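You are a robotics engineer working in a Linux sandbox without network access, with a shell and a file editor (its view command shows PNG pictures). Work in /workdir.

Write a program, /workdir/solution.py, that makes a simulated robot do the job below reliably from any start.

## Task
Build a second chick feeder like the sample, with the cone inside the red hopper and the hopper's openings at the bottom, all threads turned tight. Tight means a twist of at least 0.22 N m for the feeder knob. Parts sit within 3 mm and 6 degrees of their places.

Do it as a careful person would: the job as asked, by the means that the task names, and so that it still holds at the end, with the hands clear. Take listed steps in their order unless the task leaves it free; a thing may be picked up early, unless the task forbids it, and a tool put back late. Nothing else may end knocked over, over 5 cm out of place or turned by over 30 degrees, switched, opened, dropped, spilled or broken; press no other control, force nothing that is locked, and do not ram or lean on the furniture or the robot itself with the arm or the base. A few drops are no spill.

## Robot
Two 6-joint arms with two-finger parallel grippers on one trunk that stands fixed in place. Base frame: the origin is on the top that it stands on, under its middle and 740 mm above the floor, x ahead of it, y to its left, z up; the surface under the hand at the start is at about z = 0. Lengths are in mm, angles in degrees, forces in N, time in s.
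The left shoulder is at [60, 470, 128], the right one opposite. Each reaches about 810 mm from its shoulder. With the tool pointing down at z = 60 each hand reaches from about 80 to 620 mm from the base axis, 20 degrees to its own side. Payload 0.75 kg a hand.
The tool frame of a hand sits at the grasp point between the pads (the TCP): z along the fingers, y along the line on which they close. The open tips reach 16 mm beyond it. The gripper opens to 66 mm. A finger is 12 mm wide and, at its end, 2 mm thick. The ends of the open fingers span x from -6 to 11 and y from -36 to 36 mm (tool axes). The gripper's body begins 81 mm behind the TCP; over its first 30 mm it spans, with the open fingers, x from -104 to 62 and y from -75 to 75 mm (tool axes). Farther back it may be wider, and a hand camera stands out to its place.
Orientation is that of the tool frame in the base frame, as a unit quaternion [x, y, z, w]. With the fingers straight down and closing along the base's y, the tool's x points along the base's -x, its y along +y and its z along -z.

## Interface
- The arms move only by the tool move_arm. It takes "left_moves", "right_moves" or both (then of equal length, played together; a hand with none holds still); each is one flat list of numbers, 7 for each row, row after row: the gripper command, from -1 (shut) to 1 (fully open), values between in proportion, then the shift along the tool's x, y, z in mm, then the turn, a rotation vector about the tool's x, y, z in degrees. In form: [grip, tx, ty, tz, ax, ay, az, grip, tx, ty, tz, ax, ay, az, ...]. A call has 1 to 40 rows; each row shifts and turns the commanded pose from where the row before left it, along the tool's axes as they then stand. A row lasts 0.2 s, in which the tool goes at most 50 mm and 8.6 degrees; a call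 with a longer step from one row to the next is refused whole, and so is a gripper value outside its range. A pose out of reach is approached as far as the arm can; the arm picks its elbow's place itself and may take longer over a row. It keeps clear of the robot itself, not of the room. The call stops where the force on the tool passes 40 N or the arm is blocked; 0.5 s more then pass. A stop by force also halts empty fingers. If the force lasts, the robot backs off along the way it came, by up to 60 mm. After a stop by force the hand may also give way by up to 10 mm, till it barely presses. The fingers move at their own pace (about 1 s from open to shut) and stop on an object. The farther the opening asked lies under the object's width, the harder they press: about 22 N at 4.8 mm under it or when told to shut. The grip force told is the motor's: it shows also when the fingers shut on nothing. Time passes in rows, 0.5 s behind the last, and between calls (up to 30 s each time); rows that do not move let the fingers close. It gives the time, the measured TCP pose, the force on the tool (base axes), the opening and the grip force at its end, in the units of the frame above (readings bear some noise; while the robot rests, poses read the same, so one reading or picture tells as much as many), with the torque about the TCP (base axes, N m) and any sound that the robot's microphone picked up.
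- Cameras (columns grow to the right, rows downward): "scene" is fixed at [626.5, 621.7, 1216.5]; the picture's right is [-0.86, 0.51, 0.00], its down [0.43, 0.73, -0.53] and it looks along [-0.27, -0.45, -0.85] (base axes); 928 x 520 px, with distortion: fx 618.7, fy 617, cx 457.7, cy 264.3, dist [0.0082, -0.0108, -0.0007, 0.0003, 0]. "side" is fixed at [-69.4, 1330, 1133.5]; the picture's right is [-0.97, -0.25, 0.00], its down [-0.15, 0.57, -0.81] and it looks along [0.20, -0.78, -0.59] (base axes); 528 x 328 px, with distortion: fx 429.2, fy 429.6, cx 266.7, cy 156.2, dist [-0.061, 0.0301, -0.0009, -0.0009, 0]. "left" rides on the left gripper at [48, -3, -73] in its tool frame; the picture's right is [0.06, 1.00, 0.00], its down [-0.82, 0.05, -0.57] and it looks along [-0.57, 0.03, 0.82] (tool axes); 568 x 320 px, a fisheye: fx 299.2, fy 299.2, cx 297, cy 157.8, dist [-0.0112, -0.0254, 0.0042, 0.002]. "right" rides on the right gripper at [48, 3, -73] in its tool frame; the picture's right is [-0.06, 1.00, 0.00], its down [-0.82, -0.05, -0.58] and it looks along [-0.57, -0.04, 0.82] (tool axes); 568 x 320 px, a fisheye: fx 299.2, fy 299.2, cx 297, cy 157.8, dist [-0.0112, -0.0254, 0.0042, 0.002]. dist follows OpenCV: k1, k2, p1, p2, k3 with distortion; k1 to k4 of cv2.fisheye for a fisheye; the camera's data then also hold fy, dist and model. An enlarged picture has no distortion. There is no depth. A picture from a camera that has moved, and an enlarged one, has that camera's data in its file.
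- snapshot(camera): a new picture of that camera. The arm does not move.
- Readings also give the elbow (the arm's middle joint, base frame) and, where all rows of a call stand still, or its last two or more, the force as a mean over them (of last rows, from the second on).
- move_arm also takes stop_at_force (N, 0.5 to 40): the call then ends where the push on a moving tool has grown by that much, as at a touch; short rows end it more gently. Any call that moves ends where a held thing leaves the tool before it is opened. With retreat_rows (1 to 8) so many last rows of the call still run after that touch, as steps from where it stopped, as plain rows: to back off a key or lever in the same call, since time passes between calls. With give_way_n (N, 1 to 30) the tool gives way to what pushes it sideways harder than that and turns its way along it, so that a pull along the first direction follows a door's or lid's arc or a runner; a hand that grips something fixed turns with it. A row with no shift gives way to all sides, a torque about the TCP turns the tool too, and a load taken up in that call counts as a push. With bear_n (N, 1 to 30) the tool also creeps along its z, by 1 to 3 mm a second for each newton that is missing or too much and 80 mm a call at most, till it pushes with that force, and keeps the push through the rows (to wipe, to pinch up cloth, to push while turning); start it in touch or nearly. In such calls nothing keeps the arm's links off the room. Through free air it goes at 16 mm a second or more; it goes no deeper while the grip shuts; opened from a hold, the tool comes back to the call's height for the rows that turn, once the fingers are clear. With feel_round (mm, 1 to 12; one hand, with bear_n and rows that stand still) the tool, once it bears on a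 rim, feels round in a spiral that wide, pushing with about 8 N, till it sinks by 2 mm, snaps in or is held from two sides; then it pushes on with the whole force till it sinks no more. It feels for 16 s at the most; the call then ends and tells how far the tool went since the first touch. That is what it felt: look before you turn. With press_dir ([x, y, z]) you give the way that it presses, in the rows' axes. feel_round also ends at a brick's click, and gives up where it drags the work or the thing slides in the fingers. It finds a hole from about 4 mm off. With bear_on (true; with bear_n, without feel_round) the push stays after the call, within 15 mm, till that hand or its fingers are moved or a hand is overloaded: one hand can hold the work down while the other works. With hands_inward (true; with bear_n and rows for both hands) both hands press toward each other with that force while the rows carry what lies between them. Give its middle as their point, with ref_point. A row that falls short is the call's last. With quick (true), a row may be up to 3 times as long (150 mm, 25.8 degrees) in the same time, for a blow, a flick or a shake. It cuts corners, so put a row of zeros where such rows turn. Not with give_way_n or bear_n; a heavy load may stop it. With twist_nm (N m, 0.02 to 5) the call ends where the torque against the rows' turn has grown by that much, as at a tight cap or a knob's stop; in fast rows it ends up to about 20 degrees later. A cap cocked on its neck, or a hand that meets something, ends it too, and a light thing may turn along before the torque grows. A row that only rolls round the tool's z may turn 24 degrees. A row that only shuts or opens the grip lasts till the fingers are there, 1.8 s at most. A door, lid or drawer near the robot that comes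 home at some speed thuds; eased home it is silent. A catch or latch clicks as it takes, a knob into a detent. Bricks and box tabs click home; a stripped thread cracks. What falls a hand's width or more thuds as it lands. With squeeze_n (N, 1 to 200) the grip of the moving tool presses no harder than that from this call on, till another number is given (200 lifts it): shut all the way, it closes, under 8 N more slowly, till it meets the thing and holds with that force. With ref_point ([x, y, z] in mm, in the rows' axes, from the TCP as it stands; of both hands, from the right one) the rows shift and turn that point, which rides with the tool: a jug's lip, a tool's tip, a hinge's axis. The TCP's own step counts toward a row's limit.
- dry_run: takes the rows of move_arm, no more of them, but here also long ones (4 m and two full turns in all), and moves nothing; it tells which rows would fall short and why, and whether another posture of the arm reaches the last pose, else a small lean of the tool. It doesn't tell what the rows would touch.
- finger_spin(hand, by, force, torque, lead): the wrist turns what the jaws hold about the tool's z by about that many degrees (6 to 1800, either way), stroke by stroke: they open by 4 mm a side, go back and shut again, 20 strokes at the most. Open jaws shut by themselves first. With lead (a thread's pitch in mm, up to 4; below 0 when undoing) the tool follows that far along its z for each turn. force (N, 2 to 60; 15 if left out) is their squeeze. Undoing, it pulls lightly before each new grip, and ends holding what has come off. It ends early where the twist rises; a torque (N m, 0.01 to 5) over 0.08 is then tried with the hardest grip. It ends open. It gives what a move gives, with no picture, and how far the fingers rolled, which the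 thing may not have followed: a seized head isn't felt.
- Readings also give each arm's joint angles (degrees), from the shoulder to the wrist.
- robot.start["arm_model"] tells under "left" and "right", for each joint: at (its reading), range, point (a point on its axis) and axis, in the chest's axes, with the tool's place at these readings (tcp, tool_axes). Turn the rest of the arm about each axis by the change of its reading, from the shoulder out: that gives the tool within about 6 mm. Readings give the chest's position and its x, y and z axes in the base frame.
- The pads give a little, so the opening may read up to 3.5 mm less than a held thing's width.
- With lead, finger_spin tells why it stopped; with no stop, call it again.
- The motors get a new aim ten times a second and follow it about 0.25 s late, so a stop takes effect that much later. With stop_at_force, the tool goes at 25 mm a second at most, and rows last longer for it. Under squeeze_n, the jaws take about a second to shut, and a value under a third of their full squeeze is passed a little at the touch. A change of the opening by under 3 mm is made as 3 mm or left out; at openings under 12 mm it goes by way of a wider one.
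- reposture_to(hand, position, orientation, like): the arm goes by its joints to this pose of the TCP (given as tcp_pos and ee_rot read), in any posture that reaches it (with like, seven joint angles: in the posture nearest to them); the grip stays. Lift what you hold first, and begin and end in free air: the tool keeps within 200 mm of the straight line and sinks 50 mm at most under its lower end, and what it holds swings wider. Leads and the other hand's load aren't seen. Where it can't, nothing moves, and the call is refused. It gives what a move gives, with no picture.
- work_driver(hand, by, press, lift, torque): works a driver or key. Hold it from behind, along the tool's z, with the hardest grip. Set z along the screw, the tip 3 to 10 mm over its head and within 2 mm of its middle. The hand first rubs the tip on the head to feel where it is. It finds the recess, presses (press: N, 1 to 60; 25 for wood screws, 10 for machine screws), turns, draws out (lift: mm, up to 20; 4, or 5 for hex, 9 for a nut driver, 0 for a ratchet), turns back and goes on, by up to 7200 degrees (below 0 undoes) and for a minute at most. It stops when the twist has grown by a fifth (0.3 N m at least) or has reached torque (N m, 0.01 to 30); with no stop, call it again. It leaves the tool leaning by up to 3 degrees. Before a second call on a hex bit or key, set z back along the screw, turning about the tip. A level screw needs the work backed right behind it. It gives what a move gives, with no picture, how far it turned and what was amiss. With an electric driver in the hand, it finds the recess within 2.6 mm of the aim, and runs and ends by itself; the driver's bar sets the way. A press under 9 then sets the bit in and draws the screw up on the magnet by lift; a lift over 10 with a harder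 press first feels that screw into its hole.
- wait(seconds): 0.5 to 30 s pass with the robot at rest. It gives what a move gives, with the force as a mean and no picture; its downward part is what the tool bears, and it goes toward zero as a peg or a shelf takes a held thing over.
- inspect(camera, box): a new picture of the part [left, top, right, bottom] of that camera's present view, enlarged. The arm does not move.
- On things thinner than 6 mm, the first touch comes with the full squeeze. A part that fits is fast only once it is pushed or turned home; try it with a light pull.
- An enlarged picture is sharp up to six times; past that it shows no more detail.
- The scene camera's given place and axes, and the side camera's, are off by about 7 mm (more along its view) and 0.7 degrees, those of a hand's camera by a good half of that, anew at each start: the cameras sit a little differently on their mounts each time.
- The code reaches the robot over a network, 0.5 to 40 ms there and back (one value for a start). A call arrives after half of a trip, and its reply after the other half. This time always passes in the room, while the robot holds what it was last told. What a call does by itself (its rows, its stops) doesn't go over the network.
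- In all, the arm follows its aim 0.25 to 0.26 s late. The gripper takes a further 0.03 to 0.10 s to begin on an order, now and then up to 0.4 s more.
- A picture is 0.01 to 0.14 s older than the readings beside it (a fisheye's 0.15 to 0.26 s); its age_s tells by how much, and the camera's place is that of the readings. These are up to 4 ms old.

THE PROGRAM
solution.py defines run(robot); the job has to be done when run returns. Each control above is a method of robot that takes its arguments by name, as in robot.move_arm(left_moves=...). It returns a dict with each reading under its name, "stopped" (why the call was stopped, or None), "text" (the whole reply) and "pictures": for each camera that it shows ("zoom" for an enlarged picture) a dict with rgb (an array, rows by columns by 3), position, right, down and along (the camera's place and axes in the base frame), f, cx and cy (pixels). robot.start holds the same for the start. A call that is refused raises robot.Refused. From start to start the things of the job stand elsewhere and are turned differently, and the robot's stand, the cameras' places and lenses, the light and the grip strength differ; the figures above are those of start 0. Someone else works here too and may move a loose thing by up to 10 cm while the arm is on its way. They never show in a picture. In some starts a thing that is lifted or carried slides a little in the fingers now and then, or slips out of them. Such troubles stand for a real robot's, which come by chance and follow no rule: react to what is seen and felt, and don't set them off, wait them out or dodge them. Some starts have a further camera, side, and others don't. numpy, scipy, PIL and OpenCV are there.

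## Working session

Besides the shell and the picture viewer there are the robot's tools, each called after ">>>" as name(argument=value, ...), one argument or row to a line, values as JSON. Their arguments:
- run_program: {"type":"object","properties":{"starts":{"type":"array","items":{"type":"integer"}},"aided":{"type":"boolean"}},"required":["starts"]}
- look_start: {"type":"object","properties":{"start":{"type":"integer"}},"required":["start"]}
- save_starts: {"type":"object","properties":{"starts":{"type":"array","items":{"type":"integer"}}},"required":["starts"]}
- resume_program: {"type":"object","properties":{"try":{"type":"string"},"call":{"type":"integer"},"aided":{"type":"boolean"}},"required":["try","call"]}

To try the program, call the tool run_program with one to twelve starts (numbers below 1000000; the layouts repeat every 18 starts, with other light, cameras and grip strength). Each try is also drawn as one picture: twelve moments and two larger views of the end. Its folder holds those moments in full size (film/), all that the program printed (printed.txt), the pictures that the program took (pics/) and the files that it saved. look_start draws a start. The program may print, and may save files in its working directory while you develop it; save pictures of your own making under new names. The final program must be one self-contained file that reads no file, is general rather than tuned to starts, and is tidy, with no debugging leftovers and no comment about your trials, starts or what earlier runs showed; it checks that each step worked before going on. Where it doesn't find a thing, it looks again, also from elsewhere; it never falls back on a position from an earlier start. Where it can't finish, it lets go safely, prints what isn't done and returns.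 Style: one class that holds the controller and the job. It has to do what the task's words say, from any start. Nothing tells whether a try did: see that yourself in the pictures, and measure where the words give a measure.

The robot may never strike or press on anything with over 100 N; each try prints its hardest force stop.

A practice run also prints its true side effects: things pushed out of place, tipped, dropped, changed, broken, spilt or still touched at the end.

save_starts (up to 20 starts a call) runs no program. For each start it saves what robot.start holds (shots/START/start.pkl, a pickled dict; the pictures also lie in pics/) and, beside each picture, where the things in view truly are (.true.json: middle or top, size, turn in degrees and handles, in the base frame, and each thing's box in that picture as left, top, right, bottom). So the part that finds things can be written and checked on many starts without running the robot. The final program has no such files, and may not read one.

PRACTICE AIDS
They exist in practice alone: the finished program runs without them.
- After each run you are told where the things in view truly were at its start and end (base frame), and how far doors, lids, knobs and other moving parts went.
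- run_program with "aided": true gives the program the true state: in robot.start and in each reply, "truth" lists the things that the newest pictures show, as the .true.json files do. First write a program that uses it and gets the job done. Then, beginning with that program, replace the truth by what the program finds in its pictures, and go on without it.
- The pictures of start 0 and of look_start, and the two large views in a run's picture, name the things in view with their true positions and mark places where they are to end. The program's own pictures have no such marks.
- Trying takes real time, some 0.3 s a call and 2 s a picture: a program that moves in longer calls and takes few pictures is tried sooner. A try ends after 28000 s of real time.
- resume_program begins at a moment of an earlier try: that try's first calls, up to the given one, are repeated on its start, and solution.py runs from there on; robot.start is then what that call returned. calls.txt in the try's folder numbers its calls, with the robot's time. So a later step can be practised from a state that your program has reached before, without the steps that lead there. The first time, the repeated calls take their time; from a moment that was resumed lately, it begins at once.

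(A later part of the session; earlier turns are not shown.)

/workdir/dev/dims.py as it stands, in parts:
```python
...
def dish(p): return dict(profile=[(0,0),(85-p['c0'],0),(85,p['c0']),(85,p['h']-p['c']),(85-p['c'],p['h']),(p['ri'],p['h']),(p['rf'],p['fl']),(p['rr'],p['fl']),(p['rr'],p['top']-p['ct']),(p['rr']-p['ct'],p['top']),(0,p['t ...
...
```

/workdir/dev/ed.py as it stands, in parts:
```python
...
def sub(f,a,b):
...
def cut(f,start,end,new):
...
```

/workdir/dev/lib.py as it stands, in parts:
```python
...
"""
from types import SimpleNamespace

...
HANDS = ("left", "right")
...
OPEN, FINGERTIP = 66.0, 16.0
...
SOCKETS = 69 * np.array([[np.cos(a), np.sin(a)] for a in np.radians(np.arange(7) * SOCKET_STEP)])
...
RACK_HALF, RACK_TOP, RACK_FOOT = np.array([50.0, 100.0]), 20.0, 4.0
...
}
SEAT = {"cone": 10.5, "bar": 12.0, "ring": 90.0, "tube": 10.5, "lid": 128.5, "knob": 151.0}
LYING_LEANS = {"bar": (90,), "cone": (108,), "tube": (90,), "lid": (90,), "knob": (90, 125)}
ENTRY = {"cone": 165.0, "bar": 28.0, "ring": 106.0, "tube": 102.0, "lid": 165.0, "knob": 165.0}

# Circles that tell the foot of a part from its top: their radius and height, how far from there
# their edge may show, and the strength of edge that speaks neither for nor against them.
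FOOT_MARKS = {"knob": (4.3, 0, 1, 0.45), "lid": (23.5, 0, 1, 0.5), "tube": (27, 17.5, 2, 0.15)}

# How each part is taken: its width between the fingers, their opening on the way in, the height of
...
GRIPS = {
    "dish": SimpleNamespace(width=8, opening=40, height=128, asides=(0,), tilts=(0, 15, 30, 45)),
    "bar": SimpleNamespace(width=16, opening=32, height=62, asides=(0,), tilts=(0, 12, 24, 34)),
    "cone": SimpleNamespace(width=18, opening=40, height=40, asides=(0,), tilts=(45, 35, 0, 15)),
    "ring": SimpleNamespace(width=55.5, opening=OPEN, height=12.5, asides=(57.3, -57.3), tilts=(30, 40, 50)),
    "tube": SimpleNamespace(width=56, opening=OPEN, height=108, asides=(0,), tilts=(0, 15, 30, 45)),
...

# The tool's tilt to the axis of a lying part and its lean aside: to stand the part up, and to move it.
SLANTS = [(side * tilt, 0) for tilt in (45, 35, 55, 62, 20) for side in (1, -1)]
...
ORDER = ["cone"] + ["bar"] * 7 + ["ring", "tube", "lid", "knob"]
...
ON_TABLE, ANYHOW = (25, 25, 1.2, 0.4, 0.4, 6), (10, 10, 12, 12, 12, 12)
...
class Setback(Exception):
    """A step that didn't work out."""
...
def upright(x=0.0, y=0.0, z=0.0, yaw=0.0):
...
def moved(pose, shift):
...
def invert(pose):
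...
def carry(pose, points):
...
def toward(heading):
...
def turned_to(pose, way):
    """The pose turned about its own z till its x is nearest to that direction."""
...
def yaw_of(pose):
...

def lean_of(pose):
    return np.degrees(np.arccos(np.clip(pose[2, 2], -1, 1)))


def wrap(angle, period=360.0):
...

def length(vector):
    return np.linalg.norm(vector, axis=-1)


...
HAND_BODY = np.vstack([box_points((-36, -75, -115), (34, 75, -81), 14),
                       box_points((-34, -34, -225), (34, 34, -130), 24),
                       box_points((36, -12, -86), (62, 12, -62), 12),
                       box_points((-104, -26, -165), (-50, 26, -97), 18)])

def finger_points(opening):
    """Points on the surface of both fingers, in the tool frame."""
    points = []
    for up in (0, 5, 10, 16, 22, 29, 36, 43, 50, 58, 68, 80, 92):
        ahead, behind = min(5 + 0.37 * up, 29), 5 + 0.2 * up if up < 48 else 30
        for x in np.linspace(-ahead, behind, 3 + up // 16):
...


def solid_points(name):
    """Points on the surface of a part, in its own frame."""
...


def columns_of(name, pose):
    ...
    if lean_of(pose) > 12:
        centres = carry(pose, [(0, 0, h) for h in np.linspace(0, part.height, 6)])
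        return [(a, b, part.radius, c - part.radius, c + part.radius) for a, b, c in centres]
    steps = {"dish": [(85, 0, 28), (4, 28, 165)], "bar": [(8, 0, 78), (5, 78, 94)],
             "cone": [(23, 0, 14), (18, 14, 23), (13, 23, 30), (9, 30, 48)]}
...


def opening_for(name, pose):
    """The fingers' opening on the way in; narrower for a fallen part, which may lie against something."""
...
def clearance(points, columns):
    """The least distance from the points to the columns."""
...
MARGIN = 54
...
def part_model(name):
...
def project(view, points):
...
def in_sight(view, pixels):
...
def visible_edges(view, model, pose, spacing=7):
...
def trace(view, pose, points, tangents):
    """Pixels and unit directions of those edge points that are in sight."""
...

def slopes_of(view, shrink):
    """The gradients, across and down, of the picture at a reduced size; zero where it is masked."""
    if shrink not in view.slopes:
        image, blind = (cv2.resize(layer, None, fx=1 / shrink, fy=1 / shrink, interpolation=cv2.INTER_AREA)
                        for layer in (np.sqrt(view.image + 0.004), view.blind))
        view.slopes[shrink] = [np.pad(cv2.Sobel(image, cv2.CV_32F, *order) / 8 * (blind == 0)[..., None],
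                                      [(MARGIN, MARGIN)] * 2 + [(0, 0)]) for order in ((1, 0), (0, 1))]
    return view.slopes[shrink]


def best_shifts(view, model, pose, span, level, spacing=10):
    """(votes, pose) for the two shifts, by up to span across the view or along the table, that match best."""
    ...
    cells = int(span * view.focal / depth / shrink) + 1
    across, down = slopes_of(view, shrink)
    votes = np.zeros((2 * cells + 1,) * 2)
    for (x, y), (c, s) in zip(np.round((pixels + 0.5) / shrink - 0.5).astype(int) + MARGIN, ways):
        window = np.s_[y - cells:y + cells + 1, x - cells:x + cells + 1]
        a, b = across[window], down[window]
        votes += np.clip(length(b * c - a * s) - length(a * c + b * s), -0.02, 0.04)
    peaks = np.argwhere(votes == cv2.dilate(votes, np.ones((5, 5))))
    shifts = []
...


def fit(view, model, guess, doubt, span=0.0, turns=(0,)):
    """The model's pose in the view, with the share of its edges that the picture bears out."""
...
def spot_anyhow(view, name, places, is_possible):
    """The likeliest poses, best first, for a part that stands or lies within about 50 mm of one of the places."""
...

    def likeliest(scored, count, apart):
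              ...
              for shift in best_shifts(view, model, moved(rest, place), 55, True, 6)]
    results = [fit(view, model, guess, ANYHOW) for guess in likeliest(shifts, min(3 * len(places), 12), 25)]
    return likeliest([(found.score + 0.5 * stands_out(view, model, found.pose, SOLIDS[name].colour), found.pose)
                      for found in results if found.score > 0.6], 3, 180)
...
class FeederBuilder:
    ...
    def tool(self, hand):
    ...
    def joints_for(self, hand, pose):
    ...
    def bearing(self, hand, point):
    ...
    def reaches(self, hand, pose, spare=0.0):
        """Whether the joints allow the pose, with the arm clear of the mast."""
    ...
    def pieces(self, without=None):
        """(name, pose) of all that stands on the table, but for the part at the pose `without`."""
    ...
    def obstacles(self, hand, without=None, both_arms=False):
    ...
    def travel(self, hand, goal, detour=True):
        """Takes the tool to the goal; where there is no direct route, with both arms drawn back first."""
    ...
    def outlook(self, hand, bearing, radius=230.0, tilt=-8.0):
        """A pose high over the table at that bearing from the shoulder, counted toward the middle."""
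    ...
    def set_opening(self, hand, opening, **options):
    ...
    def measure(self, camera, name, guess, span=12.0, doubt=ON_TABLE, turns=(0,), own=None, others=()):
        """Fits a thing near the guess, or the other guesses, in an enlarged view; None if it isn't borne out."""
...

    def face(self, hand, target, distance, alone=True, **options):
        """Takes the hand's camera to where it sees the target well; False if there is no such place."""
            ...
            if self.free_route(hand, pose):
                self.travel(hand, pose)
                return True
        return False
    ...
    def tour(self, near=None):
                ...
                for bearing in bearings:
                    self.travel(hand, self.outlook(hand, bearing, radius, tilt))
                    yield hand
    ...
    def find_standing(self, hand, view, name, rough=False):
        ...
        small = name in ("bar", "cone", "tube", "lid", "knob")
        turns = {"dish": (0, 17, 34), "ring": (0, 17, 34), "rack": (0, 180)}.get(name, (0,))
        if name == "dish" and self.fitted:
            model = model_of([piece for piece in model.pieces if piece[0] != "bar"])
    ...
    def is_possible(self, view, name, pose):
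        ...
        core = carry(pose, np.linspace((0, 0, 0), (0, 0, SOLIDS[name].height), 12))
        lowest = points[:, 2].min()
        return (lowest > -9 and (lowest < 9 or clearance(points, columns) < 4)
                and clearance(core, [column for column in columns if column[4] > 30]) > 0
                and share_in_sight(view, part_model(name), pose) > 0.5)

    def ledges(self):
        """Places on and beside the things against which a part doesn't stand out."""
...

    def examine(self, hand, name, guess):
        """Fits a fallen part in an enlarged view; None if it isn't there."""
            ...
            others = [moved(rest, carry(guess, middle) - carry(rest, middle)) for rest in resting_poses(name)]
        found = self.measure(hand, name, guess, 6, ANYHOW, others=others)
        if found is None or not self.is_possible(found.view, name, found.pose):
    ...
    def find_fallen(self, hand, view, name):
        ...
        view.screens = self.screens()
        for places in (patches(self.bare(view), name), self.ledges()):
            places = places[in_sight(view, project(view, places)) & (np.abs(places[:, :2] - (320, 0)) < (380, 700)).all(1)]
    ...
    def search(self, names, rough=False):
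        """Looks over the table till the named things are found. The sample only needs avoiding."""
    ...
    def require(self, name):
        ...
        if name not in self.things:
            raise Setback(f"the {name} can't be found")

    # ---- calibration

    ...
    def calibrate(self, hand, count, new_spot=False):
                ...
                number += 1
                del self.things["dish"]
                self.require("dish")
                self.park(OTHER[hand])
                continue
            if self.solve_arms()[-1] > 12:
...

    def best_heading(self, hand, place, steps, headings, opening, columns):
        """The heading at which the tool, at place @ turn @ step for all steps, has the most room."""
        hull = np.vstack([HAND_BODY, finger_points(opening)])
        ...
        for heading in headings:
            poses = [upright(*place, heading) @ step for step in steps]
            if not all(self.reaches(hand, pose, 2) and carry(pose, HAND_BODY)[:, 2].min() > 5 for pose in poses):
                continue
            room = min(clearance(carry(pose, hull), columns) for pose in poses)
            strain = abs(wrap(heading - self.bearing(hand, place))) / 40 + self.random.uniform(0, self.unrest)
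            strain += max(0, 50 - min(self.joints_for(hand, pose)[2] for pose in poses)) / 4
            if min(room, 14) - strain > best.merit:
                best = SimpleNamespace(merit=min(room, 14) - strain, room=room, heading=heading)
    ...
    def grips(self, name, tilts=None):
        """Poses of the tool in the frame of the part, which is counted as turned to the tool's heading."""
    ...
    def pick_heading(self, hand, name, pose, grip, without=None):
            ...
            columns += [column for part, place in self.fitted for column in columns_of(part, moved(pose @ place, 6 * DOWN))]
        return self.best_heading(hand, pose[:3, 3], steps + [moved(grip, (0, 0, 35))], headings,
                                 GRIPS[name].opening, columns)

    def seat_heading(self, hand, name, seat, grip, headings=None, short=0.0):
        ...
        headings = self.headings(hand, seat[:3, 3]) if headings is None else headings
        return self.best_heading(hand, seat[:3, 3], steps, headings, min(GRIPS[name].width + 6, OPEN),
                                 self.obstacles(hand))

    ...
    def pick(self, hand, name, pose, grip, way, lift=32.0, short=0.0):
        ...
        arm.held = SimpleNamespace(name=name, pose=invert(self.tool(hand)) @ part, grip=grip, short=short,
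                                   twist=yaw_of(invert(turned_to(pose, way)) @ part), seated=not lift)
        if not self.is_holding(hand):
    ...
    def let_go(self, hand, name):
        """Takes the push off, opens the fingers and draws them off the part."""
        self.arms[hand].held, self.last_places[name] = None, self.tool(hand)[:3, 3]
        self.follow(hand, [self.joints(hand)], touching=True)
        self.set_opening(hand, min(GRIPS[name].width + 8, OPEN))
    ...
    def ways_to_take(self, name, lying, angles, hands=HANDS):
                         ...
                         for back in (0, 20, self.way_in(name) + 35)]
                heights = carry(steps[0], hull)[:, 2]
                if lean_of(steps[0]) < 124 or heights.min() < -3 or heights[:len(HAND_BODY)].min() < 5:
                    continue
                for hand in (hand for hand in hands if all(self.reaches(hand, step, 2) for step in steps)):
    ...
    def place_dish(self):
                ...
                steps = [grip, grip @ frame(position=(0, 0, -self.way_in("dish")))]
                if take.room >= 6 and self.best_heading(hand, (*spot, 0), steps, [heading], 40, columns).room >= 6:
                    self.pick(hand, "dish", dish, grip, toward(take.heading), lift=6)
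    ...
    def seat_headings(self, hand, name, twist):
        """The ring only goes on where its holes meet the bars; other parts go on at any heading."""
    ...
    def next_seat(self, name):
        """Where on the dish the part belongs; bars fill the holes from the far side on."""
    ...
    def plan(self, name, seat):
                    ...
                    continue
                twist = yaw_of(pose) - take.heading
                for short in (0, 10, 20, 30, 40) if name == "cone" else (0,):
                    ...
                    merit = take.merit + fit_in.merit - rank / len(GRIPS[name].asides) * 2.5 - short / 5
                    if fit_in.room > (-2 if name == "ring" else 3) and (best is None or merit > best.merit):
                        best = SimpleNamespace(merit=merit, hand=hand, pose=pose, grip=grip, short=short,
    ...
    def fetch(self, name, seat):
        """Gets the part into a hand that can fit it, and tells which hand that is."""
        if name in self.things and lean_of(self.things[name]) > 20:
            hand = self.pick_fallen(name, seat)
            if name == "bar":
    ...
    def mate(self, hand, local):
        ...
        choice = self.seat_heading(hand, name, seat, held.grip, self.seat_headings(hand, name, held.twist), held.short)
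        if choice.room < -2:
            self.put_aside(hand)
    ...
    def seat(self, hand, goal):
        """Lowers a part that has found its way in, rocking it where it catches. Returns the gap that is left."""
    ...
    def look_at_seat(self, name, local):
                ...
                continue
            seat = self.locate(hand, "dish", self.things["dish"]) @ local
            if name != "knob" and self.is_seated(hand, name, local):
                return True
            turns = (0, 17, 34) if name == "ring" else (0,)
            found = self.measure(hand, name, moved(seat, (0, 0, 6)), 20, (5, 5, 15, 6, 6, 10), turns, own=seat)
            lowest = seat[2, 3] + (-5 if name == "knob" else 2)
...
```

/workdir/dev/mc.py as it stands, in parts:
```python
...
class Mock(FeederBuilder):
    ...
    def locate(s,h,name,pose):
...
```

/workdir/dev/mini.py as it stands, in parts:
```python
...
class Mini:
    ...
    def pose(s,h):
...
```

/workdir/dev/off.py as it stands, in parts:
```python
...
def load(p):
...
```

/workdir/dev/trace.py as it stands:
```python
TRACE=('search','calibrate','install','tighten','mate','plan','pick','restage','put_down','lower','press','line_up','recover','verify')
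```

```bash
cd /workdir && pkill -f "mc.py" ; for f in dev/mc_m.txt dev/mc_d.txt; do echo $f $(grep -c " ok" $f) of $(grep -cE "^[0-9]+ " $f); grep -v " ok" $f | head -8 | cut -c1-200; done; cat dev/ed.py; cat > dev/e15.py <<'E'
from ed import *
sub('a_','''LYING_LEANS = {"bar": (90,), "cone": (108,), "tube": (90,), "lid": (90,), "knob": (90, 125)}
ENTRY = {"cone": 165.0, "bar": 28.0, "ring": 106.0, "tube": 102.0, "lid": 165.0, "knob": 165.0}
''','''ENTRY = {"cone": 165.0, "bar": 28.0, "ring": 106.0, "tube": 102.0, "lid": 165.0, "knob": 165.0}

# The leans at which a fallen part comes to rest, and the turns about its axis from which a fit starts.
LYING_LEANS = {"bar": (90,), "cone": (108,), "ring": (13, 27, 41, 55), "tube": (90,), "lid": (90,), "knob": (90, 125)}
TURNS = {"dish": (0, 17, 34), "ring": (0, 17, 34), "rack": (0, 180)}
''')
sub('a_','''SEAT = {"cone"''','''
# Heights over the dish's foot at which a part's foot is home, and at which it has to find its way in.
SEAT = {"cone"''')
sub('a_','''        centres = carry(pose, [(0, 0, h) for h in np.linspace(0, part.height, 6)])
        return [(a, b, part.radius, c - part.radius, c + part.radius) for a, b, c in centres]
''','''        centres, size = [(0, 0, height) for height in np.linspace(0, part.height, 6)], part.radius
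        if name == "ring":
            centres, size = [57 * toward(angle) for angle in range(0, 360, 30)], 30
        return [(a, b, size, c - size, c + size) for a, b, c in carry(pose, centres)]
''')
sub('a_','''def lean_of(pose):''','''def twist_of(pose, way):
    """How far the pose's x is turned, about its own z, from that direction."""
    return yaw_of(invert(turned_to(pose, way)) @ pose)


def lean_of(pose):''')
sub('a_','''def solid_points(name):''','''def clears_table(tool, opening):
    return carry(tool, HAND_BODY)[:, 2].min() > 5 and carry(tool, finger_points(opening))[:, 2].min() > -3


def solid_points(name):''')
sub('a_','''def finger_points(opening):''','''@lru_cache
def finger_points(opening):''')
sub('a_','''from types import''','''from functools import lru_cache
from types import''')
sub('b_','''    results = [fit(view, model, guess, ANYHOW) for guess in likeliest(shifts, min(3 * len(places), 12), 25)]
''','''    results = [fit(view, model, guess, ANYHOW, 0, TURNS.get(name, (0,)))
               for guess in likeliest(shifts, min(3 * len(places), 12), 25)]
''')
sub('d_','''        turns = {"dish": (0, 17, 34), "ring": (0, 17, 34), "rack": (0, 180)}.get(name, (0,))
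''','''        turns = TURNS.get(name, (0,))
''')
sub('d_','''        lowest = points[:, 2].min()
        return (lowest > -9 and (lowest < 9 or clearance(points, columns) < 4)
''','''        lowest, middle = points[:, 2].min(), part_model(name).middle
        twins = [place for part, place in self.pieces() if part == name]
        return (lowest > -9 and (lowest < 9 or clearance(points, columns) < 4)
                and all(length(carry(twin, middle) - carry(pose, middle)) > 22 for twin in twins)
''')
cut('d_','    def ledges(self):','    def examine(','''    def ledges(self, name):
        """Places on and beside the things against which the part doesn't stand out, and where it was last."""
        places = [carry(self.things["rack"], (x, y, 0 if x else RACK_TOP)) for x in (-50, 0, 50) for y in (-75, 0, 75)]
        on_top = len(self.fitted) >= ORDER.index("ring")
        for thing, heights in (("dish", [14] + [ENTRY["tube"]] * on_top), ("ring", [6])):
            if thing in self.things:
                places += [carry(self.things[thing], (*socket, z)) for socket in SOCKETS for z in heights]
        if name in self.last_places:
            places += [self.last_places[name] * (1, 1, 0) + (x, y, 0) for x in (-45, 45) for y in (-45, 45)]
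        return np.array(places)

''')
sub('d_','self.measure(hand, name, guess, 6, ANYHOW, others=others)','self.measure(hand, name, guess, 6, ANYHOW, TURNS.get(name, (0,)), others=others)')
sub('d_','self.ledges()):','self.ledges(name)):')
sub('e_','''        """The heading at which the tool, at place @ turn @ step for all steps, has the most room."""''','''        """The heading to turn the pose to at which the tool, at all steps counted from it, has the most room."""''')
sub('e_','def best_heading(self, hand, place, steps,','def best_heading(self, hand, pose, steps,')
sub('e_','''            poses = [upright(*place, heading) @ step for step in steps]
            if not all(self.reaches(hand, pose, 2) and carry(pose, HAND_BODY)[:, 2].min() > 5 for pose in poses):
                continue
            room = min(clearance(carry(pose, hull), columns) for pose in poses)
            strain = abs(wrap(heading - self.bearing(hand, place))) / 40 + self.random.uniform(0, self.unrest)
            strain += max(0, 50 - min(self.joints_for(hand, pose)[2] for pose in poses)) / 4
''','''            tools = turned_to(pose, toward(heading)) @ np.array(steps)
            if not all(self.reaches(hand, tool, 2) and clears_table(tool, opening) for tool in tools):
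                continue
            room = min(clearance(carry(tool, hull), columns) for tool in tools)
            strain = abs(wrap(heading - self.bearing(hand, pose[:3, 3]))) / 40 + self.random.uniform(0, self.unrest)
            strain += max(0, 50 - min(self.joints_for(hand, tool)[2] for tool in tools)) / 4
''')
sub('e_','''        return self.best_heading(hand, pose[:3, 3], steps + [moved(grip, (0, 0, 35))], headings,
                                 GRIPS[name].opening, columns)''','''        return self.best_heading(hand, pose, steps + [moved(grip, (0, 0, 35))], headings, GRIPS[name].opening, columns)''')
sub('e_','''        return self.best_heading(hand, seat[:3, 3], steps, headings, min(GRIPS[name].width + 6, OPEN),
                                 self.obstacles(hand))''','''        return self.best_heading(hand, seat, steps, headings, min(GRIPS[name].width + 6, OPEN), self.obstacles(hand))''')
sub('e_','twist=yaw_of(invert(turned_to(pose, way)) @ part)','twist=twist_of(part, way)')
sub('e_','''                heights = carry(steps[0], hull)[:, 2]
                if lean_of(steps[0]) < 124 or heights.min() < -3 or heights[:len(HAND_BODY)].min() < 5:
''','''                if lean_of(steps[0]) < 124 or not clears_table(steps[0], opening_for(name, lying)):
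''')
sub('e_','''        self.arms[hand].held, self.last_places[name] = None, self.tool(hand)[:3, 3]
''','''        held, self.arms[hand].held = self.arms[hand].held, None
        self.last_places[name] = carry(self.tool(hand), held.pose[:3, 3] if held else (0, 0, 0))
''')
sub('z_','self.best_heading(hand, (*spot, 0), steps,','self.best_heading(hand, upright(*spot), steps,')
sub('z_','twist = yaw_of(pose) - take.heading','twist = twist_of(pose, toward(take.heading))')
sub('z_','''        if name in self.things and lean_of(self.things[name]) > 20:
            hand = self.pick_fallen''','''        if name in self.things and name != "ring" and lean_of(self.things[name]) > 20:
            hand = self.pick_fallen''')
sub('z_','''if fit_in.room > (-2 if name == "ring" else 3) and''','''if fit_in.room > LEAST_ROOM.get(name, 3) and''')
sub('z_','''        if choice.room < -2:''','''        if choice.room < LEAST_ROOM.get(name, 3) - 1:''')
sub('z_','''            seat = self.locate(hand, "dish", self.things["dish"]) @ local
            if name''','''            dish = self.measure(hand, "dish", self.things["dish"])  # the part may hide too much of it
            if dish:
                self.things["dish"], seat = dish.pose, dish.pose @ local
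            if name''')
sub('z_','''            turns = (0, 17, 34) if name == "ring" else (0,)
''','''            turns = TURNS.get(name, (0,))
''')
sub('z_','''        raise Setback(f"the {name} can't be found")

    # ---- the whole job''','''        del self.things["dish"]
        raise Setback(f"the {name} can't be found")

    # ---- the whole job''')
sub('a_','''# The tool's tilt to the axis''','''LEAST_ROOM = {"ring": -2}

# The tool's tilt to the axis''')
E
cd dev && python3 e15.py && python3 build.py final && cat > c7.py <<'E'
from off import *
import glob
b=load(sorted(glob.glob('/workdir/runs/041_start9/state_322.pkl'))[0])
h=b.arms['left'].held
c=b.seat_heading('left','bar',b.things['dish']@b.next_seat('bar'),h.grip); print(c)
E
python3 c7.py
```

```text
dev/mc_m.txt 200 of 216
209 meh 20s ["Setback: the left hand can't reach the seat of the tube.", 'The feeder is built and its knob is tight.'] ['moved dish@9 [274.7  33.6]->[259.6 -61. ]', 'put tube [120.   -4.9]'] dish [259
261 meh 14s ["Setback: the left hand can't reach the seat of the bar.", 'The feeder is built and its knob is tight.'] ['put dish [343.   64.3]', 'moved dish@3 [343.   64.3]->[374.8 -24.5]', 'put bar [
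270 meh 15s ["Setback: the left hand can't reach the seat of the bar.", 'The feeder is built and its knob is tight.'] ['put dish [333.3  34.6]', 'moved dish@4 [333.3  34.6]->[355.8 -48.4]', 'put bar [
275 meh 12s ["Setback: the left hand can't reach the seat of the bar.", 'The feeder is built and its knob is tight.'] ['moved dish@1 [294.1  52.6]->[368.6  74.2]', 'put bar [257.  345.2]', 'put dish [
280 meh 12s ["Setback: the left hand can't reach the seat of the bar.", 'The feeder is built and its knob is tight.'] ['put dish [187.9 -24.7]', 'moved dish@2 [187.9 -24.7]->[ 174.4 -103.4]', 'put bar
281 meh 12s ["Setback: the left hand can't reach the seat of the bar.", 'The feeder is built and its knob is tight.'] ['moved dish@3 [277.1  36.6]->[271.2 -37.6]', 'put bar [313.4 315.6]'] dish [271.2
288 meh 10s ['Setback: no hand can fit the knob.', 'The feeder is built and its knob is tight.'] ['put dish [323.6  34.6]', 'moved dish@9 [323.6  34.6]->[414.4  19.9]', 'put dish [343.  -64.3]'] dish 
301 FAIL 10s ["Setback: the left hand can't reach its goal.", 'Not done. Still to fit: tube, lid, knob.'] ['put dish [ 129.7 -103.9]', 'moved dish@9 [ 129.7 -103.9]->[  84.9 -165.2]', 'put tube [120. 
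dev/mc_d.txt 175 of 180
2005 FAIL 34s ['Setback: no hand can get at the fallen tube.', 'Not done. Still to fit: tube, lid, knob.'] ['put dish [333.3  64.3]', 'dropped tube@9 [446.3 135.8  28. ] lean 90 axis [ 0.3 -0.9]'] dis
2010 meh 24s ["Setback: the right hand can't reach the seat of the bar.", 'The feeder is built and its knob is tight.'] ['put dish [246.1  14.8]', 'dropped bar@7 [138.6 188.9   8. ] lean 90 axis [ 0.3
2065 meh 14s ['Setback: the left hand has no free way.', 'The feeder is built and its knob is tight.'] ['put dish [ 139.4 -103.9]', 'dropped bar@1 [ 183.2 -242.     8. ] lean 90 axis [0.4 0.9]', 'drop
2095 FAIL 12s ['Setback: no hand can get at the fallen knob.', 'Not done. Still to fit: knob.'] ['put dish [323.6  54.4]', 'dropped lid@10 [ 612.8 -220.9   29. ] lean 90 axis [ 0.1 -1. ]', 'put lid [1
2130 FAIL 3s ['Setback: no hand can get at the fallen bar.', 'Not done. Still to fit: bar, bar, bar, bar, bar, bar, bar, ring, tube, lid, knob.'] ['dropped bar@1 [182.3 367.5   8. ] lean 90 axis [-0.3
import os; os.chdir('/workdir')
def sub(f,a,b):
    f='src/'+[x for x in os.listdir('src') if x.startswith(f)][0]
    s=open(f).read(); assert s.count(a)==1,(f,s.count(a),a); open(f,'w').write(s.replace(a,b))
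def cut(f,start,end,new):
    f='src/'+[x for x in os.listdir('src') if x.startswith(f)][0]
    s=open(f).read(); assert s.count(start)==1,(s.count(start),start); a=s.index(start); b=s.index(end,a+1) if end else len(s); open(f,'w').write(s[:a]+new+s[b:])
namespace(merit=np.float64(-1.751814074876541), room=np.float64(2.7677872785834383), heading=np.float64(-142.0777395216725))
```

```bash
cd /workdir/dev && python3 - <<'E'
from ed import *
sub('z_','LEAST_ROOM.get(name, 3) - 1:','LEAST_ROOM.get(name, 3):')
E
python3 build.py final; ls ../runs/041_start13/ | grep -E "state_52|view09|view10[01]"; cat > c8.py <<'E'
from off import *
import time
run,state,vs=sys.argv[1],sys.argv[2],sys.argv[3:]
b=load(f'/workdir/runs/{run}/state_{state}.pkl'); ims=[]
for v in vs:
    d,name,pl=pickle.load(open(f'/workdir/runs/{run}/view{int(v):03d}.pkl','rb'))
    view=SimpleNamespace(**d); im=view.image.copy(); view.image=view.image.astype(np.float32)/255
    places=b.ledges(name); places=places[in_sight(view,project(view,places))]
    t=time.time(); r=spot_anyhow(view,name,places,b.is_possible)
    print(v,len(places),round(time.time()-t,1),[(p[:3,3].round(),round(lean_of(p))) for p in r])
    for k,f in list(enumerate(r))[::-1]:
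        for p in trace(view,f,*visible_edges(view,part_model(name),f,3))[1]: cv2.circle(im,(int(p[0]),int(p[1])),0,[(0,255,0),(255,255,0),(255,0,0)][k],-1)
    ims.append(im[...,::-1])
cv2.imwrite('/workdir/v/m.png',np.vstack(ims))
E
python3 c8.py 041_start13 525 96 99
```

```text
state_522.pkl
state_525.pkl
view095.pkl
view096.pkl
view098.pkl
view099.pkl
view100.pkl
view101.pkl
96 4 21.8 [(array([ 339., -303.,   17.]), 11)]
99 2 8.7 []
```

View /workdir/v/m.png

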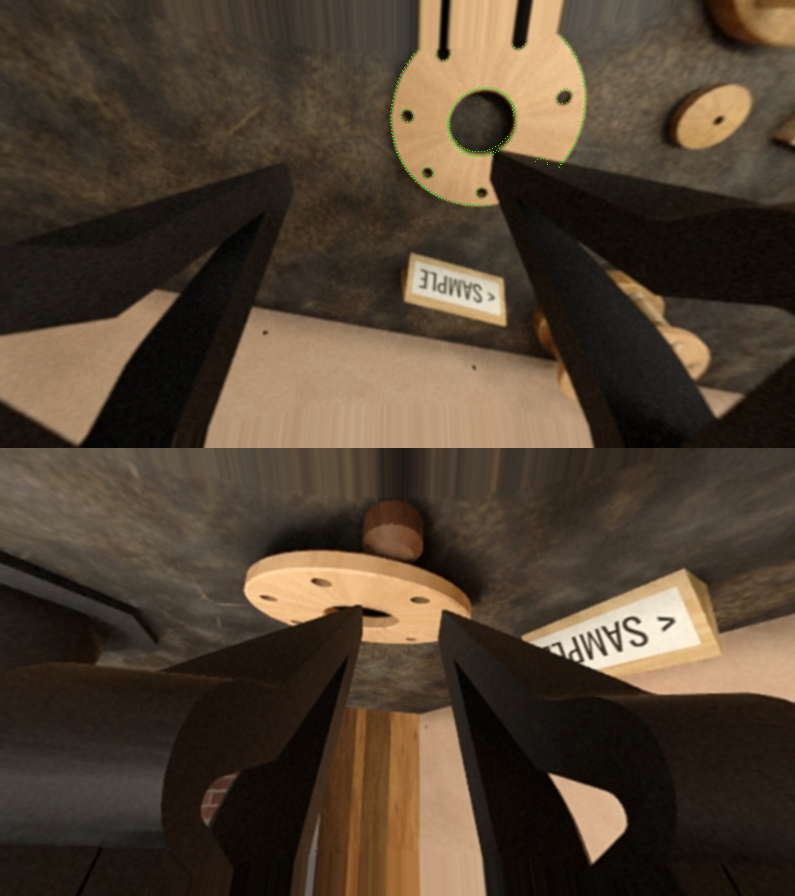

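```bash
cd /workdir/dev && python3 -m cProfile -s cumtime c8.py 041_start13 525 96 | head -28 | cut -c1-140; for s in 3 6 8 11 2; do ls ../runs/041_start$s | grep state_ | sort -t_ -k2 -n | tr '\n' ' ' | tail -c 150; echo; done; sed -n 442,447p ../runs/041_start11/log.txt
```

```text
96 4 23.6 [(array([ 339., -303.,   17.]), 11)]
         5269339 function calls (5253100 primitive calls) in 24.086 seconds

   Ordered by: cumulative time

   ncalls  tottime  percall  cumtime  percall filename:lineno(function)
    511/1    0.004    0.000   24.086   24.086 {built-in method builtins.exec}
        1    0.003    0.003   24.086   24.086 c8.py:1(<module>)
        1    0.002    0.002   23.626   23.626 lib.py:692(spot_anyhow)
      388    3.567    0.009   21.946    0.057 lib.py:519(best_shifts)
   231236    0.168    0.000   15.492    0.000 lib.py:177(length)
   231236    2.055    0.000   15.303    0.000 _linalg.py:2623(norm)
   285189   13.337    0.000   13.337    0.000 {method 'reduce' of 'numpy.ufunc' objects}
      463    0.019    0.000    2.805    0.006 lib.py:443(visible_edges)
      472    0.150    0.000    2.786    0.006 lib.py:423(edge_points)
    11308    1.697    0.000    2.031    0.000 lib.py:373(screened)
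       12    0.005    0.000    1.464    0.122 lib.py:543(fit)
      197    0.147    0.001    1.173    0.006 lib.py:475(align)
       71    0.002    0.000    1.144    0.016 __init__.py:1(<module>)
   115358    0.102    0.000    0.482    0.000 fromnumeric.py:2241(clip)
      472    0.133    0.000    0.431    0.001 lib.py:398(outline)
    629/1    0.002    0.000    0.429    0.429 <frozen importlib._bootstrap>:1349(_find_and_load)
    627/1    0.002    0.000    0.429    0.429 <frozen importlib._bootstrap>:1304(_find_and_load_unlocked)
    600/1    0.001    0.000    0.429    0.429 <frozen importlib._bootstrap>:911(_load_unlocked)
    490/1    0.001    0.000    0.429    0.429 <frozen importlib._bootstrap_external>:1017(exec_module)
   1474/3    0.002    0.000    0.429    0.143 <frozen importlib._bootstrap>:480(_call_with_frames_removed)
        1    0.000    0.000    0.429    0.429 off.py:1(<module>)
        1    0.000    0.000    0.401    0.401 lib.py:1(<module>)
e_483.pkl state_502.pkl state_522.pkl state_536.pkl state_545.pkl state_548.pkl state_551.pkl state_602.pkl state_653.pkl state_704.pkl state_756.pkl 
e_479.pkl state_496.pkl state_516.pkl state_530.pkl state_540.pkl state_543.pkl state_546.pkl state_596.pkl state_647.pkl state_697.pkl state_750.pkl 
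e_485.pkl state_502.pkl state_505.pkl state_508.pkl state_510.pkl state_527.pkl state_529.pkl state_546.pkl state_548.pkl state_565.pkl state_568.pkl 
e_462.pkl state_515.pkl state_577.pkl state_591.pkl state_600.pkl state_603.pkl state_606.pkl state_659.pkl state_712.pkl state_766.pkl state_820.pkl 
e_497.pkl state_510.pkl state_539.pkl state_556.pkl state_563.pkl state_566.pkl state_568.pkl state_623.pkl state_679.pkl state_735.pkl state_792.pkl 
   DROP ring [278.6  37.6 182.1] yaw 110.1 lean 3.7
   RAISED mate the ring isn't between the fingers any more
   RAISED install the ring isn't between the fingers any more
[600 t1053] install ring [ 0.  0. 90.]
[603 t1057] find ring [ 0.  0. 90.]
[603 t1057] look_at_seat ring [ 0.  0. 90.]
```

```bash
cd /workdir/dev && cat > e16.py <<'E'
from ed import *
sub('a_','''def length(vector):
    return np.linalg.norm(vector, axis=-1)''','''def length(vector, axis=-1):
    return np.sqrt(np.square(vector).sum(axis))''')
cut('b_','def slopes_of(','def best_shifts(','''def slopes_of(view, shrink):
    """The gradients, across and down, of each colour at a reduced size; zero where the view is masked."""
    if shrink not in view.slopes:
        image, blind = (cv2.resize(layer, None, fx=1 / shrink, fy=1 / shrink, interpolation=cv2.INTER_AREA)
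                        for layer in (np.sqrt(view.image + 0.004), view.blind))
        view.slopes[shrink] = np.array([[np.pad(cv2.Sobel(layer, cv2.CV_32F, *order) / 8 * (blind == 0), MARGIN)
                                         for layer in cv2.split(image)] for order in ((1, 0), (0, 1))])
    return view.slopes[shrink]


''')
sub('b_','''    across, down = slopes_of(view, shrink)
    votes = np.zeros((2 * cells + 1,) * 2)
    for (x, y), (c, s) in zip(np.round((pixels + 0.5) / shrink - 0.5).astype(int) + MARGIN, ways):
        window = np.s_[y - cells:y + cells + 1, x - cells:x + cells + 1]
        a, b = across[window], down[window]
        votes += np.clip(length(b * c - a * s) - length(a * c + b * s), -0.02, 0.04)
''','''    slopes, votes = slopes_of(view, shrink), np.zeros((2 * cells + 1,) * 2)
    for (x, y), (c, s) in zip(np.round((pixels + 0.5) / shrink - 0.5).astype(int) + MARGIN, ways.tolist()):
        across, down = slopes[..., y - cells:y + cells + 1, x - cells:x + cells + 1]
        votes += np.clip(length(down * c - across * s, 0) - length(across * c + down * s, 0), -0.02, 0.04)
''')
sub('d_','''    def face(self,''','''    def peer(self, hand, pose):
        """Takes the hand to a pose to look from, and its fingers out of the camera's way."""
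        self.travel(hand, pose)
        if not self.arms[hand].held and self.arms[hand].opening < OPEN:
            self.set_opening(hand, OPEN)

    def face(self,''')
sub('d_','''                self.travel(hand, pose)
                return True''','''                self.peer(hand, pose)
                return True''')
sub('d_','self.travel(hand, self.outlook(hand, bearing, radius, tilt))','self.peer(hand, self.outlook(hand, bearing, radius, tilt))')
E
python3 e16.py; python3 build.py final; python3 c8.py 041_start13 525 96; python3 build.py x10.py ../runs/041_start8/state_505.pkl
```

```text
96 4 7.8 [(array([ 339., -303.,   17.]), 11)]
```

>>> resume_program(
  try="041_start8",
  call=505,
  aided=true,
)

```text
start 8: the program ran to its end; ended at 854 s after 60 calls; force stops 0; side effects: none; picture: runs/043_start8/film.png
truly, at the start (base frame, mm): feeder dish middle [244.0, -47.0, 83.0], turned -97.0 degrees; guard bar middle [263.0, 325.0, 51.0], turned -90.0 degrees; guard bar middle [263.0, 275.0, 51.0], turned -90.0 degrees; guard bar middle [263.0, 225.0, 51.0], turned -90.0 degrees; guard bar middle [263.0, 175.0, 51.0], turned -90.0 degrees; guard bar middle [207.0, 300.0, 51.0], turned -90.0 degrees; guard bar middle [207.0, 250.0, 51.0], turned -90.0 degrees; guard bar middle [207.0, 200.0, 51.0], turned -90.0 degrees; spreader cone middle [377.0, 222.0, 24.0], turned 83.0 degrees; guard ring middle [316.0, -312.0, 6.0], turned -95.0 degrees; hopper tube middle [121.0, 173.0, 63.0], turned 104.0 degrees; hopper lid middle [461.0, -39.0, 12.0], turned -126.0 degrees; feeder knob middle [452.0, -259.0, 16.0], turned 73.0 degrees; sample feeder middle [570.0, 140.0, 91.0], turned -80.0 degrees; sample sign middle [560.0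, -90.0, 30.0], turned -94.0 degrees
truly, at the end (base frame, mm): feeder dish middle [247.0, -43.0, 83.0], turned -96.0 degrees; guard bar middle [189.0, -79.0, 59.0], turned -101.0 degrees; guard bar middle [182.0, -20.0, 59.0], turned -76.0 degrees; guard bar middle [224.0, 22.0, 59.0], turned -108.0 degrees; guard bar middle [296.0, -91.0, 59.0], turned -102.0 degrees; guard bar middle [316.0, -35.0, 59.0], turned -148.0 degrees; guard bar middle [284.0, 16.0, 59.0], turned -127.0 degrees; guard bar middle [239.0, -110.0, 59.0], turned -129.0 degrees; spreader cone middle [247.0, -44.0, 34.0], turned 165.0 degrees; guard ring middle [247.0, -42.0, 96.0], turned 109.0 degrees; hopper tube middle [121.0, 173.0, 63.0], turned 104.0 degrees; hopper lid middle [461.0, -39.0, 12.0], turned -126.0 degrees; feeder knob middle [452.0, -259.0, 16.0], turned 73.0 degrees; sample sign middle [560.0, -90.0, 30.0], turned -94.0 degrees; sample feeder middle [570.0, 140.0, 91.0], turned -80.0 degrees
```

```bash
cd /workdir/dev && cut -c1-170 ../runs/043_start8/log.txt | head -40; python3 build.py x10.py ../runs/041_start3/state_545.pkl
```

```text
[0 t748] install ring [ 0.  0. 90.]
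[3 t752] find ring [ 0.  0. 90.]
[3 t752] look_at_seat ring [ 0.  0. 90.]
   fit1 bar+cone+dish 0.56 n1004 [252.5 -46.2   0.2] yaw 109.4 lean 0.2 d [0.4 1.9 0.4]
[6 t755] is_seated right ring [ 0.  0. 90.]
   fit2 ring 0.23 n548 [253.9 -45.8  96.6] yaw 111.0 lean 2.5 d [1.5 0.3 6.5]
   -> is_seated False
   fit3 ring 0.24 n519 [251.9 -47.7  96.5] yaw 111.6 lean 3.6 d [-0.4 -1.4  0.3]
   fit4 bar+cone+dish 0.77 n1057 [252.6 -47.    1.2] yaw 109.5 lean 0.0 d [ 0.3 -0.9  1. ]
[12 t767] is_seated left ring [ 0.  0. 90.]
   fit5 ring 0.22 n559 [252.4 -47.4  94.9] yaw 109.3 lean 0.8 d [-0.2 -0.3  3.7]
   -> is_seated False
   fit6 ring 0.27 n506 [251.9 -52.5 105.7] yaw 127.4 lean 0.6 d [-0.7 -5.5  8.5]
   -> look_at_seat False
[17 t777] find_fallen right  ring
   anyhow7 ring 4s [545. -75.  66.] [ 471. -125.   59.] [588. -69.  57.]
   fit8 ring 0.31 n216 [536.3 -74.8  63.7] yaw 33.0 lean 51.2 d [-4.5 -0.1  1.5]
   fit9 ring 0.30 n200 [ 469.3 -117.3   77.5] yaw 40.0 lean 49.8 d [ 2.5  6.2 21.8]
   fit10 ring 0.38 n190 [580.4 -66.1  56.5] yaw 57.5 lean 38.9 d [-4.   3.2  4.1]
   anyhow11 ring 16s [ 287. -129.   71.]
   fit12 ring 0.80 n553 [ 285.3 -123.4   68.6] yaw -26.2 lean 54.2 d [0.  0.7 0.5]
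   -> find_fallen 0.8 [ 285.3 -123.4   68.6] yaw -26.2 lean 54.2
   -> find False
[21 t777] plan ring [253. -47.  91.]
   -> right tilt 50.0 aside 57.3 short 0 merit 14.44 head -63.01
[21 t777] pick right ring [ 285. -123.   69.] [-7. 57. 18.]  32 0
   fit13 ring 0.81 n438 [ 285.5 -124.3   69.1] yaw -26.0 lean 54.4 d [ 0.1 -0.9  0.5]
   fit14 ring 0.82 n332 [ 285.5 -124.7   68.8] yaw -25.9 lean 54.4 d [ 0.1 -0.4 -0.3]
[27 t808] advance right [ 339. -110.   94.]  8 
    -> 0.1 tool [ 339.  -109.4   93.7] F [-0.3  0.7  2. ] w 64.0
    -> None tool [ 336.8 -110.7  121.9] F [ 0.5  0.7 -4. ] w 56.1 part [ 283.8 -125.2   99.7] yaw -27.0 lean 54.0
[34 t818] mate right [ 0.  0. 90.]
   fit15 ring 0.88 n184 [ 11.4 -56.5  16.2] yaw 155.0 lean 131.0 d [ 1.5 -0.2  0.8]
[37 t832] watch right
   fit16 bar+cone+dish 0.81 n945 [252.7 -46.7   1.6] yaw 109.8 lean 0.1 d [0.1 0.2 0.4]
   fit17 ring 0.88 n426 [252.8 -48.3 184. ] yaw 108.6 lean 1.7 d [ 0.2 -1.3  1.2]
[42 t839] watch right
   fit18 bar+cone+dish 0.81 n671 [252.7 -46.7   1.6] yaw 109.9 lean 0.1 d [ 0.  -0.1  0. ]
   fit19 ring 0.85 n455 [255.5 -46.9 119.9] yaw 109.6 lean 0.2 d [ 0.3  0.2 -0.3]
[44 t839] advance right [196. -53. 126.] 
```

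>>> resume_program(
  try="041_start3",
  call=545,
  aided=true,
)

```text
start 3: the program ran to its end; ended at 874 s after 21 calls; force stops 0; side effects: none; picture: runs/044_start3/film.png
truly, at the start (base frame, mm): feeder dish middle [277.0, -94.0, 83.0], turned 60.0 degrees; guard bar middle [263.0, 275.0, 51.0], turned -90.0 degrees; guard bar middle [263.0, 225.0, 51.0], turned -90.0 degrees; guard bar middle [263.0, 175.0, 51.0], turned -90.0 degrees; guard bar middle [263.0, 125.0, 51.0], turned -90.0 degrees; guard bar middle [207.0, 250.0, 51.0], turned -90.0 degrees; guard bar middle [207.0, 200.0, 51.0], turned -90.0 degrees; guard bar middle [207.0, 150.0, 51.0], turned -90.0 degrees; spreader cone middle [422.0, 143.0, 24.0], turned 139.0 degrees; guard ring middle [245.0, -361.0, 6.0], turned 97.0 degrees; hopper tube middle [103.0, 304.0, 63.0], turned -121.0 degrees; hopper lid middle [441.0, -265.0, 12.0], turned 61.0 degrees; feeder knob middle [455.0, -153.0, 16.0], turned -115.0 degrees; sample feeder middle [570.0, 90.0, 91.0], turned -80.0 degrees; sample sign middle [560.0, -140.0, 30.0], turned -94.0 degrees
truly, at the end (base frame, mm): feeder dish middle [183.0, -26.0, 83.0], turned 75.0 degrees; guard bar middle [139.0, -78.0, 59.0], turned -131.0 degrees; guard bar middle [115.0, -23.0, 59.0], turned -78.0 degrees; guard bar middle [142.0, 29.0, 59.0], turned -113.0 degrees; guard bar middle [197.0, -93.0, 59.0], turned -92.0 degrees; guard bar middle [245.0, -58.0, 59.0], turned -88.0 degrees; guard bar middle [247.0, 2.0, 59.0], turned -157.0 degrees; guard bar middle [202.0, 41.0, 59.0], turned -91.0 degrees; spreader cone middle [184.0, -27.0, 34.0], turned 154.0 degrees; guard ring middle [185.0, -25.0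, 104.0], turned 177.0 degrees; hopper tube middle [103.0, 304.0, 63.0], turned -121.0 degrees; hopper lid middle [441.0, -265.0, 12.0], turned 61.0 degrees; feeder knob middle [455.0, -153.0, 16.0], turned -115.0 degrees; oyster shell tin middle [648.0, 273.0, 593.0], turned -80.0 degrees
Setback: no hand can fit the ring.
Setback: no hand can fit the ring.
Setback: no hand can fit the ring.
Setback: no hand can fit the ring.
```

```bash
cd /workdir/dev && cut -c1-170 ../runs/044_start3/log.txt | head -14; cat > c7.py <<'E'
from off import *
import re
b=load('/workdir/runs/041_start3/state_548.pkl')
l=[x for x in open('/workdir/runs/044_start3/log.txt') if 'fit3 ' in x][0]
p=[float(v) for v in re.search(r'\[(.*?)\]',l)[1].split()]; yaw=float(l.split('yaw')[1].split()[0])
pose=upright(*p,yaw); b.things['ring']=pose; seat=b.things['dish']@b.next_seat('ring')
for g in b.grips('ring'):
    for h in HANDS:
        t=b.pick_heading(h,'ring',pose,g); tw=twist_of(pose,toward(t.heading))
        f=b.seat_heading(h,'ring',seat,g,b.seat_headings(h,'ring',tw))
        print(h,round(180-lean_of(g)),g[1,3],round(t.room,1),round(t.heading),round(f.room,1))
E
python3 c7.py
```

```text
[0 t852] install ring [ 0.  0. 90.]
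[3 t857] find ring [ 0.  0. 90.]
[3 t857] look_at_seat ring [ 0.  0. 90.]
   fit1 bar+cone+dish 0.35 n977 [187.9 -25.4   0.2] yaw 126.9 lean 0.1 d [ 0.3 -0.4 -1. ]
[7 t866] is_seated right ring [ 0.  0. 90.]
   fit2 ring 0.86 n569 [189.4 -23.6  98.4] yaw 126.0 lean 6.5 d [2.2 0.8 7.2]
   -> is_seated False
   fit3 ring 0.85 n540 [189.4 -23.5  98.4] yaw 126.0 lean 6.5 d [2.2 0.9 1.2]
   -> look_at_seat False
   -> find False
[9 t866] plan ring [188. -25.  91.]
   RAISED install no hand can fit the ring
[9 t866] install ring [ 0.  0. 90.]
[9 t866] find ring [ 0.  0. 90.]
left 30 57.3 -0.6 -75 -4.7
right 30 57.3 -3.2 74 -4.7
left 30 -57.3 -1.1 -105 -4.8
right 30 -57.3 -1.8 74 -4.7
left 40 57.3 5.9 -75 -4.8
right 40 57.3 2.0 74 -4.8
left 40 -57.3 5.9 -150 -4.8
right 40 -57.3 5.6 134 -4.8
left 50 57.3 10.3 -90 -5.0
right 50 57.3 6.3 59 -5.0
left 50 -57.3 9.6 -150 -4.9
right 50 -57.3 10.1 134 -5.0
```

```bash
cd /workdir/dev && python3 - <<'E'
from ed import *
sub('e_','''        return self.best_heading(hand, seat, steps, headings, min(GRIPS[name].width + 6, OPEN), self.obstacles(hand))''','''        return self.best_heading(hand, seat, steps, headings, min(GRIPS[name].width + 6, OPEN),
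                                 self.obstacles(hand, self.things.get(name)))''')
E
python3 build.py x10.py ../runs/041_start3/state_545.pkl
```

```text
(no output)
```

>>> resume_program(
  try="041_start3",
  call=545,
  aided=true,
)

```text
start 3: the program ran to its end; ended at 923 s after 50 calls; force stops 0; side effects: none; picture: runs/045_start3/film.png
truly, at the start (base frame, mm): feeder dish middle [277.0, -94.0, 83.0], turned 60.0 degrees; guard bar middle [263.0, 275.0, 51.0], turned -90.0 degrees; guard bar middle [263.0, 225.0, 51.0], turned -90.0 degrees; guard bar middle [263.0, 175.0, 51.0], turned -90.0 degrees; guard bar middle [263.0, 125.0, 51.0], turned -90.0 degrees; guard bar middle [207.0, 250.0, 51.0], turned -90.0 degrees; guard bar middle [207.0, 200.0, 51.0], turned -90.0 degrees; guard bar middle [207.0, 150.0, 51.0], turned -90.0 degrees; spreader cone middle [422.0, 143.0, 24.0], turned 139.0 degrees; guard ring middle [245.0, -361.0, 6.0], turned 97.0 degrees; hopper tube middle [103.0, 304.0, 63.0], turned -121.0 degrees; hopper lid middle [441.0, -265.0, 12.0], turned 61.0 degrees; feeder knob middle [455.0, -153.0, 16.0], turned -115.0 degrees; sample feeder middle [570.0, 90.0, 91.0], turned -80.0 degrees; sample sign middle [560.0, -140.0, 30.0], turned -94.0 degrees
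truly, at the end (base frame, mm): feeder dish middle [183.0, -26.0, 83.0], turned 75.0 degrees; guard bar middle [139.0, -79.0, 59.0], turned -132.0 degrees; guard bar middle [115.0, -24.0, 59.0], turned -78.0 degrees; guard bar middle [142.0, 29.0, 59.0], turned -114.0 degrees; guard bar middle [197.0, -94.0, 59.0], turned -93.0 degrees; guard bar middle [245.0, -58.0, 59.0], turned -87.0 degrees; guard bar middle [247.0, 1.0, 59.0], turned -157.0 degrees; guard bar middle [201.0, 40.0, 59.0], turned -91.0 degrees; spreader cone middle [184.0, -27.0, 34.0], turned 154.0 degrees; guard ring middle [184.0, -27.0, 96.0], turned 179.0 degrees; hopper tube middle [103.0, 304.0, 63.0], turned -121.0 degrees; hopper lid middle [441.0, -265.0, 12.0], turned 61.0 degrees; feeder knob middle [455.0, -153.0, 16.0], turned -115.0 degrees; sample sign middle [560.0, -140.0, 30.0], turned -94.0 degrees; sample feeder middle [570.0, 90.0, 91.0], turned -80.0 degrees
```

```bash
cd /workdir/dev && cat mk9.py; python3 - <<'E'
import numpy as np,subprocess
r=np.random.default_rng(7)
plan={s:{i:int(r.integers(24,56)) for i in (0,8,10,11)} for s in (1,2,4,6,7,9,10,11,13,14,16,17)}
print(plan); subprocess.run(['python3','mk9.py',str(plan)])
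E
python3 build.py x9.py; grep -n "^PLANS" ../solution.py | cut -c1-200
```

```text
"""mk9.py "{start:{index:rows}}" -> dev/x9.py"""
import sys,pickle
plans=eval(sys.argv[1]); table={}
for s,p in plans.items():
    st=pickle.load(open(f'/workdir/shots/{s}/start.pkl','rb')); table[tuple(st['left_tcp_pos'][:2])]=p
src=open('/workdir/dev/x3.py').read().replace("'pick_fallen',","'pick_fallen','lay_handy',").split('def experiment')[0]
src+=f'PLANS={table!r}\n'+'''
def torture(b, plan):
    f=FeederBuilder.send
    def g(self,hand,aims,**k):
        a=self.arms[hand]; i=len(self.fitted)
        if i in plan and a.held and not a.opening and a.held.name!='dish' and not a.held.seated:
            if plan[i]>=len(aims): plan[i]-=len(aims)+1
            else:
                f(self,hand,aims[:max(plan.pop(i),0)+1],**k)
                log('   DROP',a.held.name,P(self.tool(hand)@a.held.pose))
                self.set_opening(hand,min(GRIPS[a.held.name].width+10,66)); self.set_opening(hand,0)
                log('   NOT DROPPED'); return False
        return f(self,hand,aims,**k)
    FeederBuilder.send=g
    t=FeederBuilder.tour
    def tour(self,near=None):
        for n,h in enumerate(t(self,near)):
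            if near is not None and n>=12: raise RuntimeError('lost')
            yield h
    FeederBuilder.tour=tour
    p=FeederBuilder.persist
    def persist(self,step,*a):
        try: r=p(self,step,*a)
        except RuntimeError: r=False
        if not r and a and a[0] in ('bar','cone'):
            log('   SKIP',a[0]); print('SKIP',a[0]); self.release()
            for arm in self.arms.values(): arm.held=None
            self.things.pop(a[0],None); return True
        return r
    FeederBuilder.persist=persist
def experiment(b):
    instrument()
    key=min(PLANS,key=lambda k:length(np.subtract(k,b.robot.start['left_tcp_pos'][:2])))
    plan=dict(PLANS[key]) if not STATE else {}
    log('plan',plan); torture(b,plan)
    b.build()
'''
open('/workdir/dev/x9.py','w').write(src)
{1: {0: 54, 8: 44, 10: 45, 11: 52}, 2: {0: 42, 8: 48, 10: 50, 11: 31}, 4: {0: 25, 8: 33, 10: 33, 11: 51}, 6: {0: 53, 8: 24, 10: 39, 11: 50}, 7: {0: 28, 8: 49, 10: 27, 11: 38}, 9: {0: 50, 8: 33, 10: 34, 11: 32}, 10: {0: 47, 8: 32, 10: 55, 11: 38}, 11: {0: 39, 8: 40, 10: 42, 11: 41}, 13: {0: 40, 8: 55, 10: 49, 11: 49}, 14: {0: 46, 8: 43, 10: 34, 11: 55}, 16: {0: 38, 8: 30, 10: 51, 11: 29}, 17: {0: 51, 8: 43, 10: 27, 11: 25}}
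1928:PLANS={(318.4, 271.0): {0: 54, 8: 44, 10: 45, 11: 52}, (321.7, 143.9): {0: 42, 8: 48, 10: 50, 11: 31}, (317.8, 153.3): {0: 25, 8: 33, 10: 33, 11: 51}, (285.2, 209.5): {0: 53, 8: 24, 10: 39, 11: 5
```

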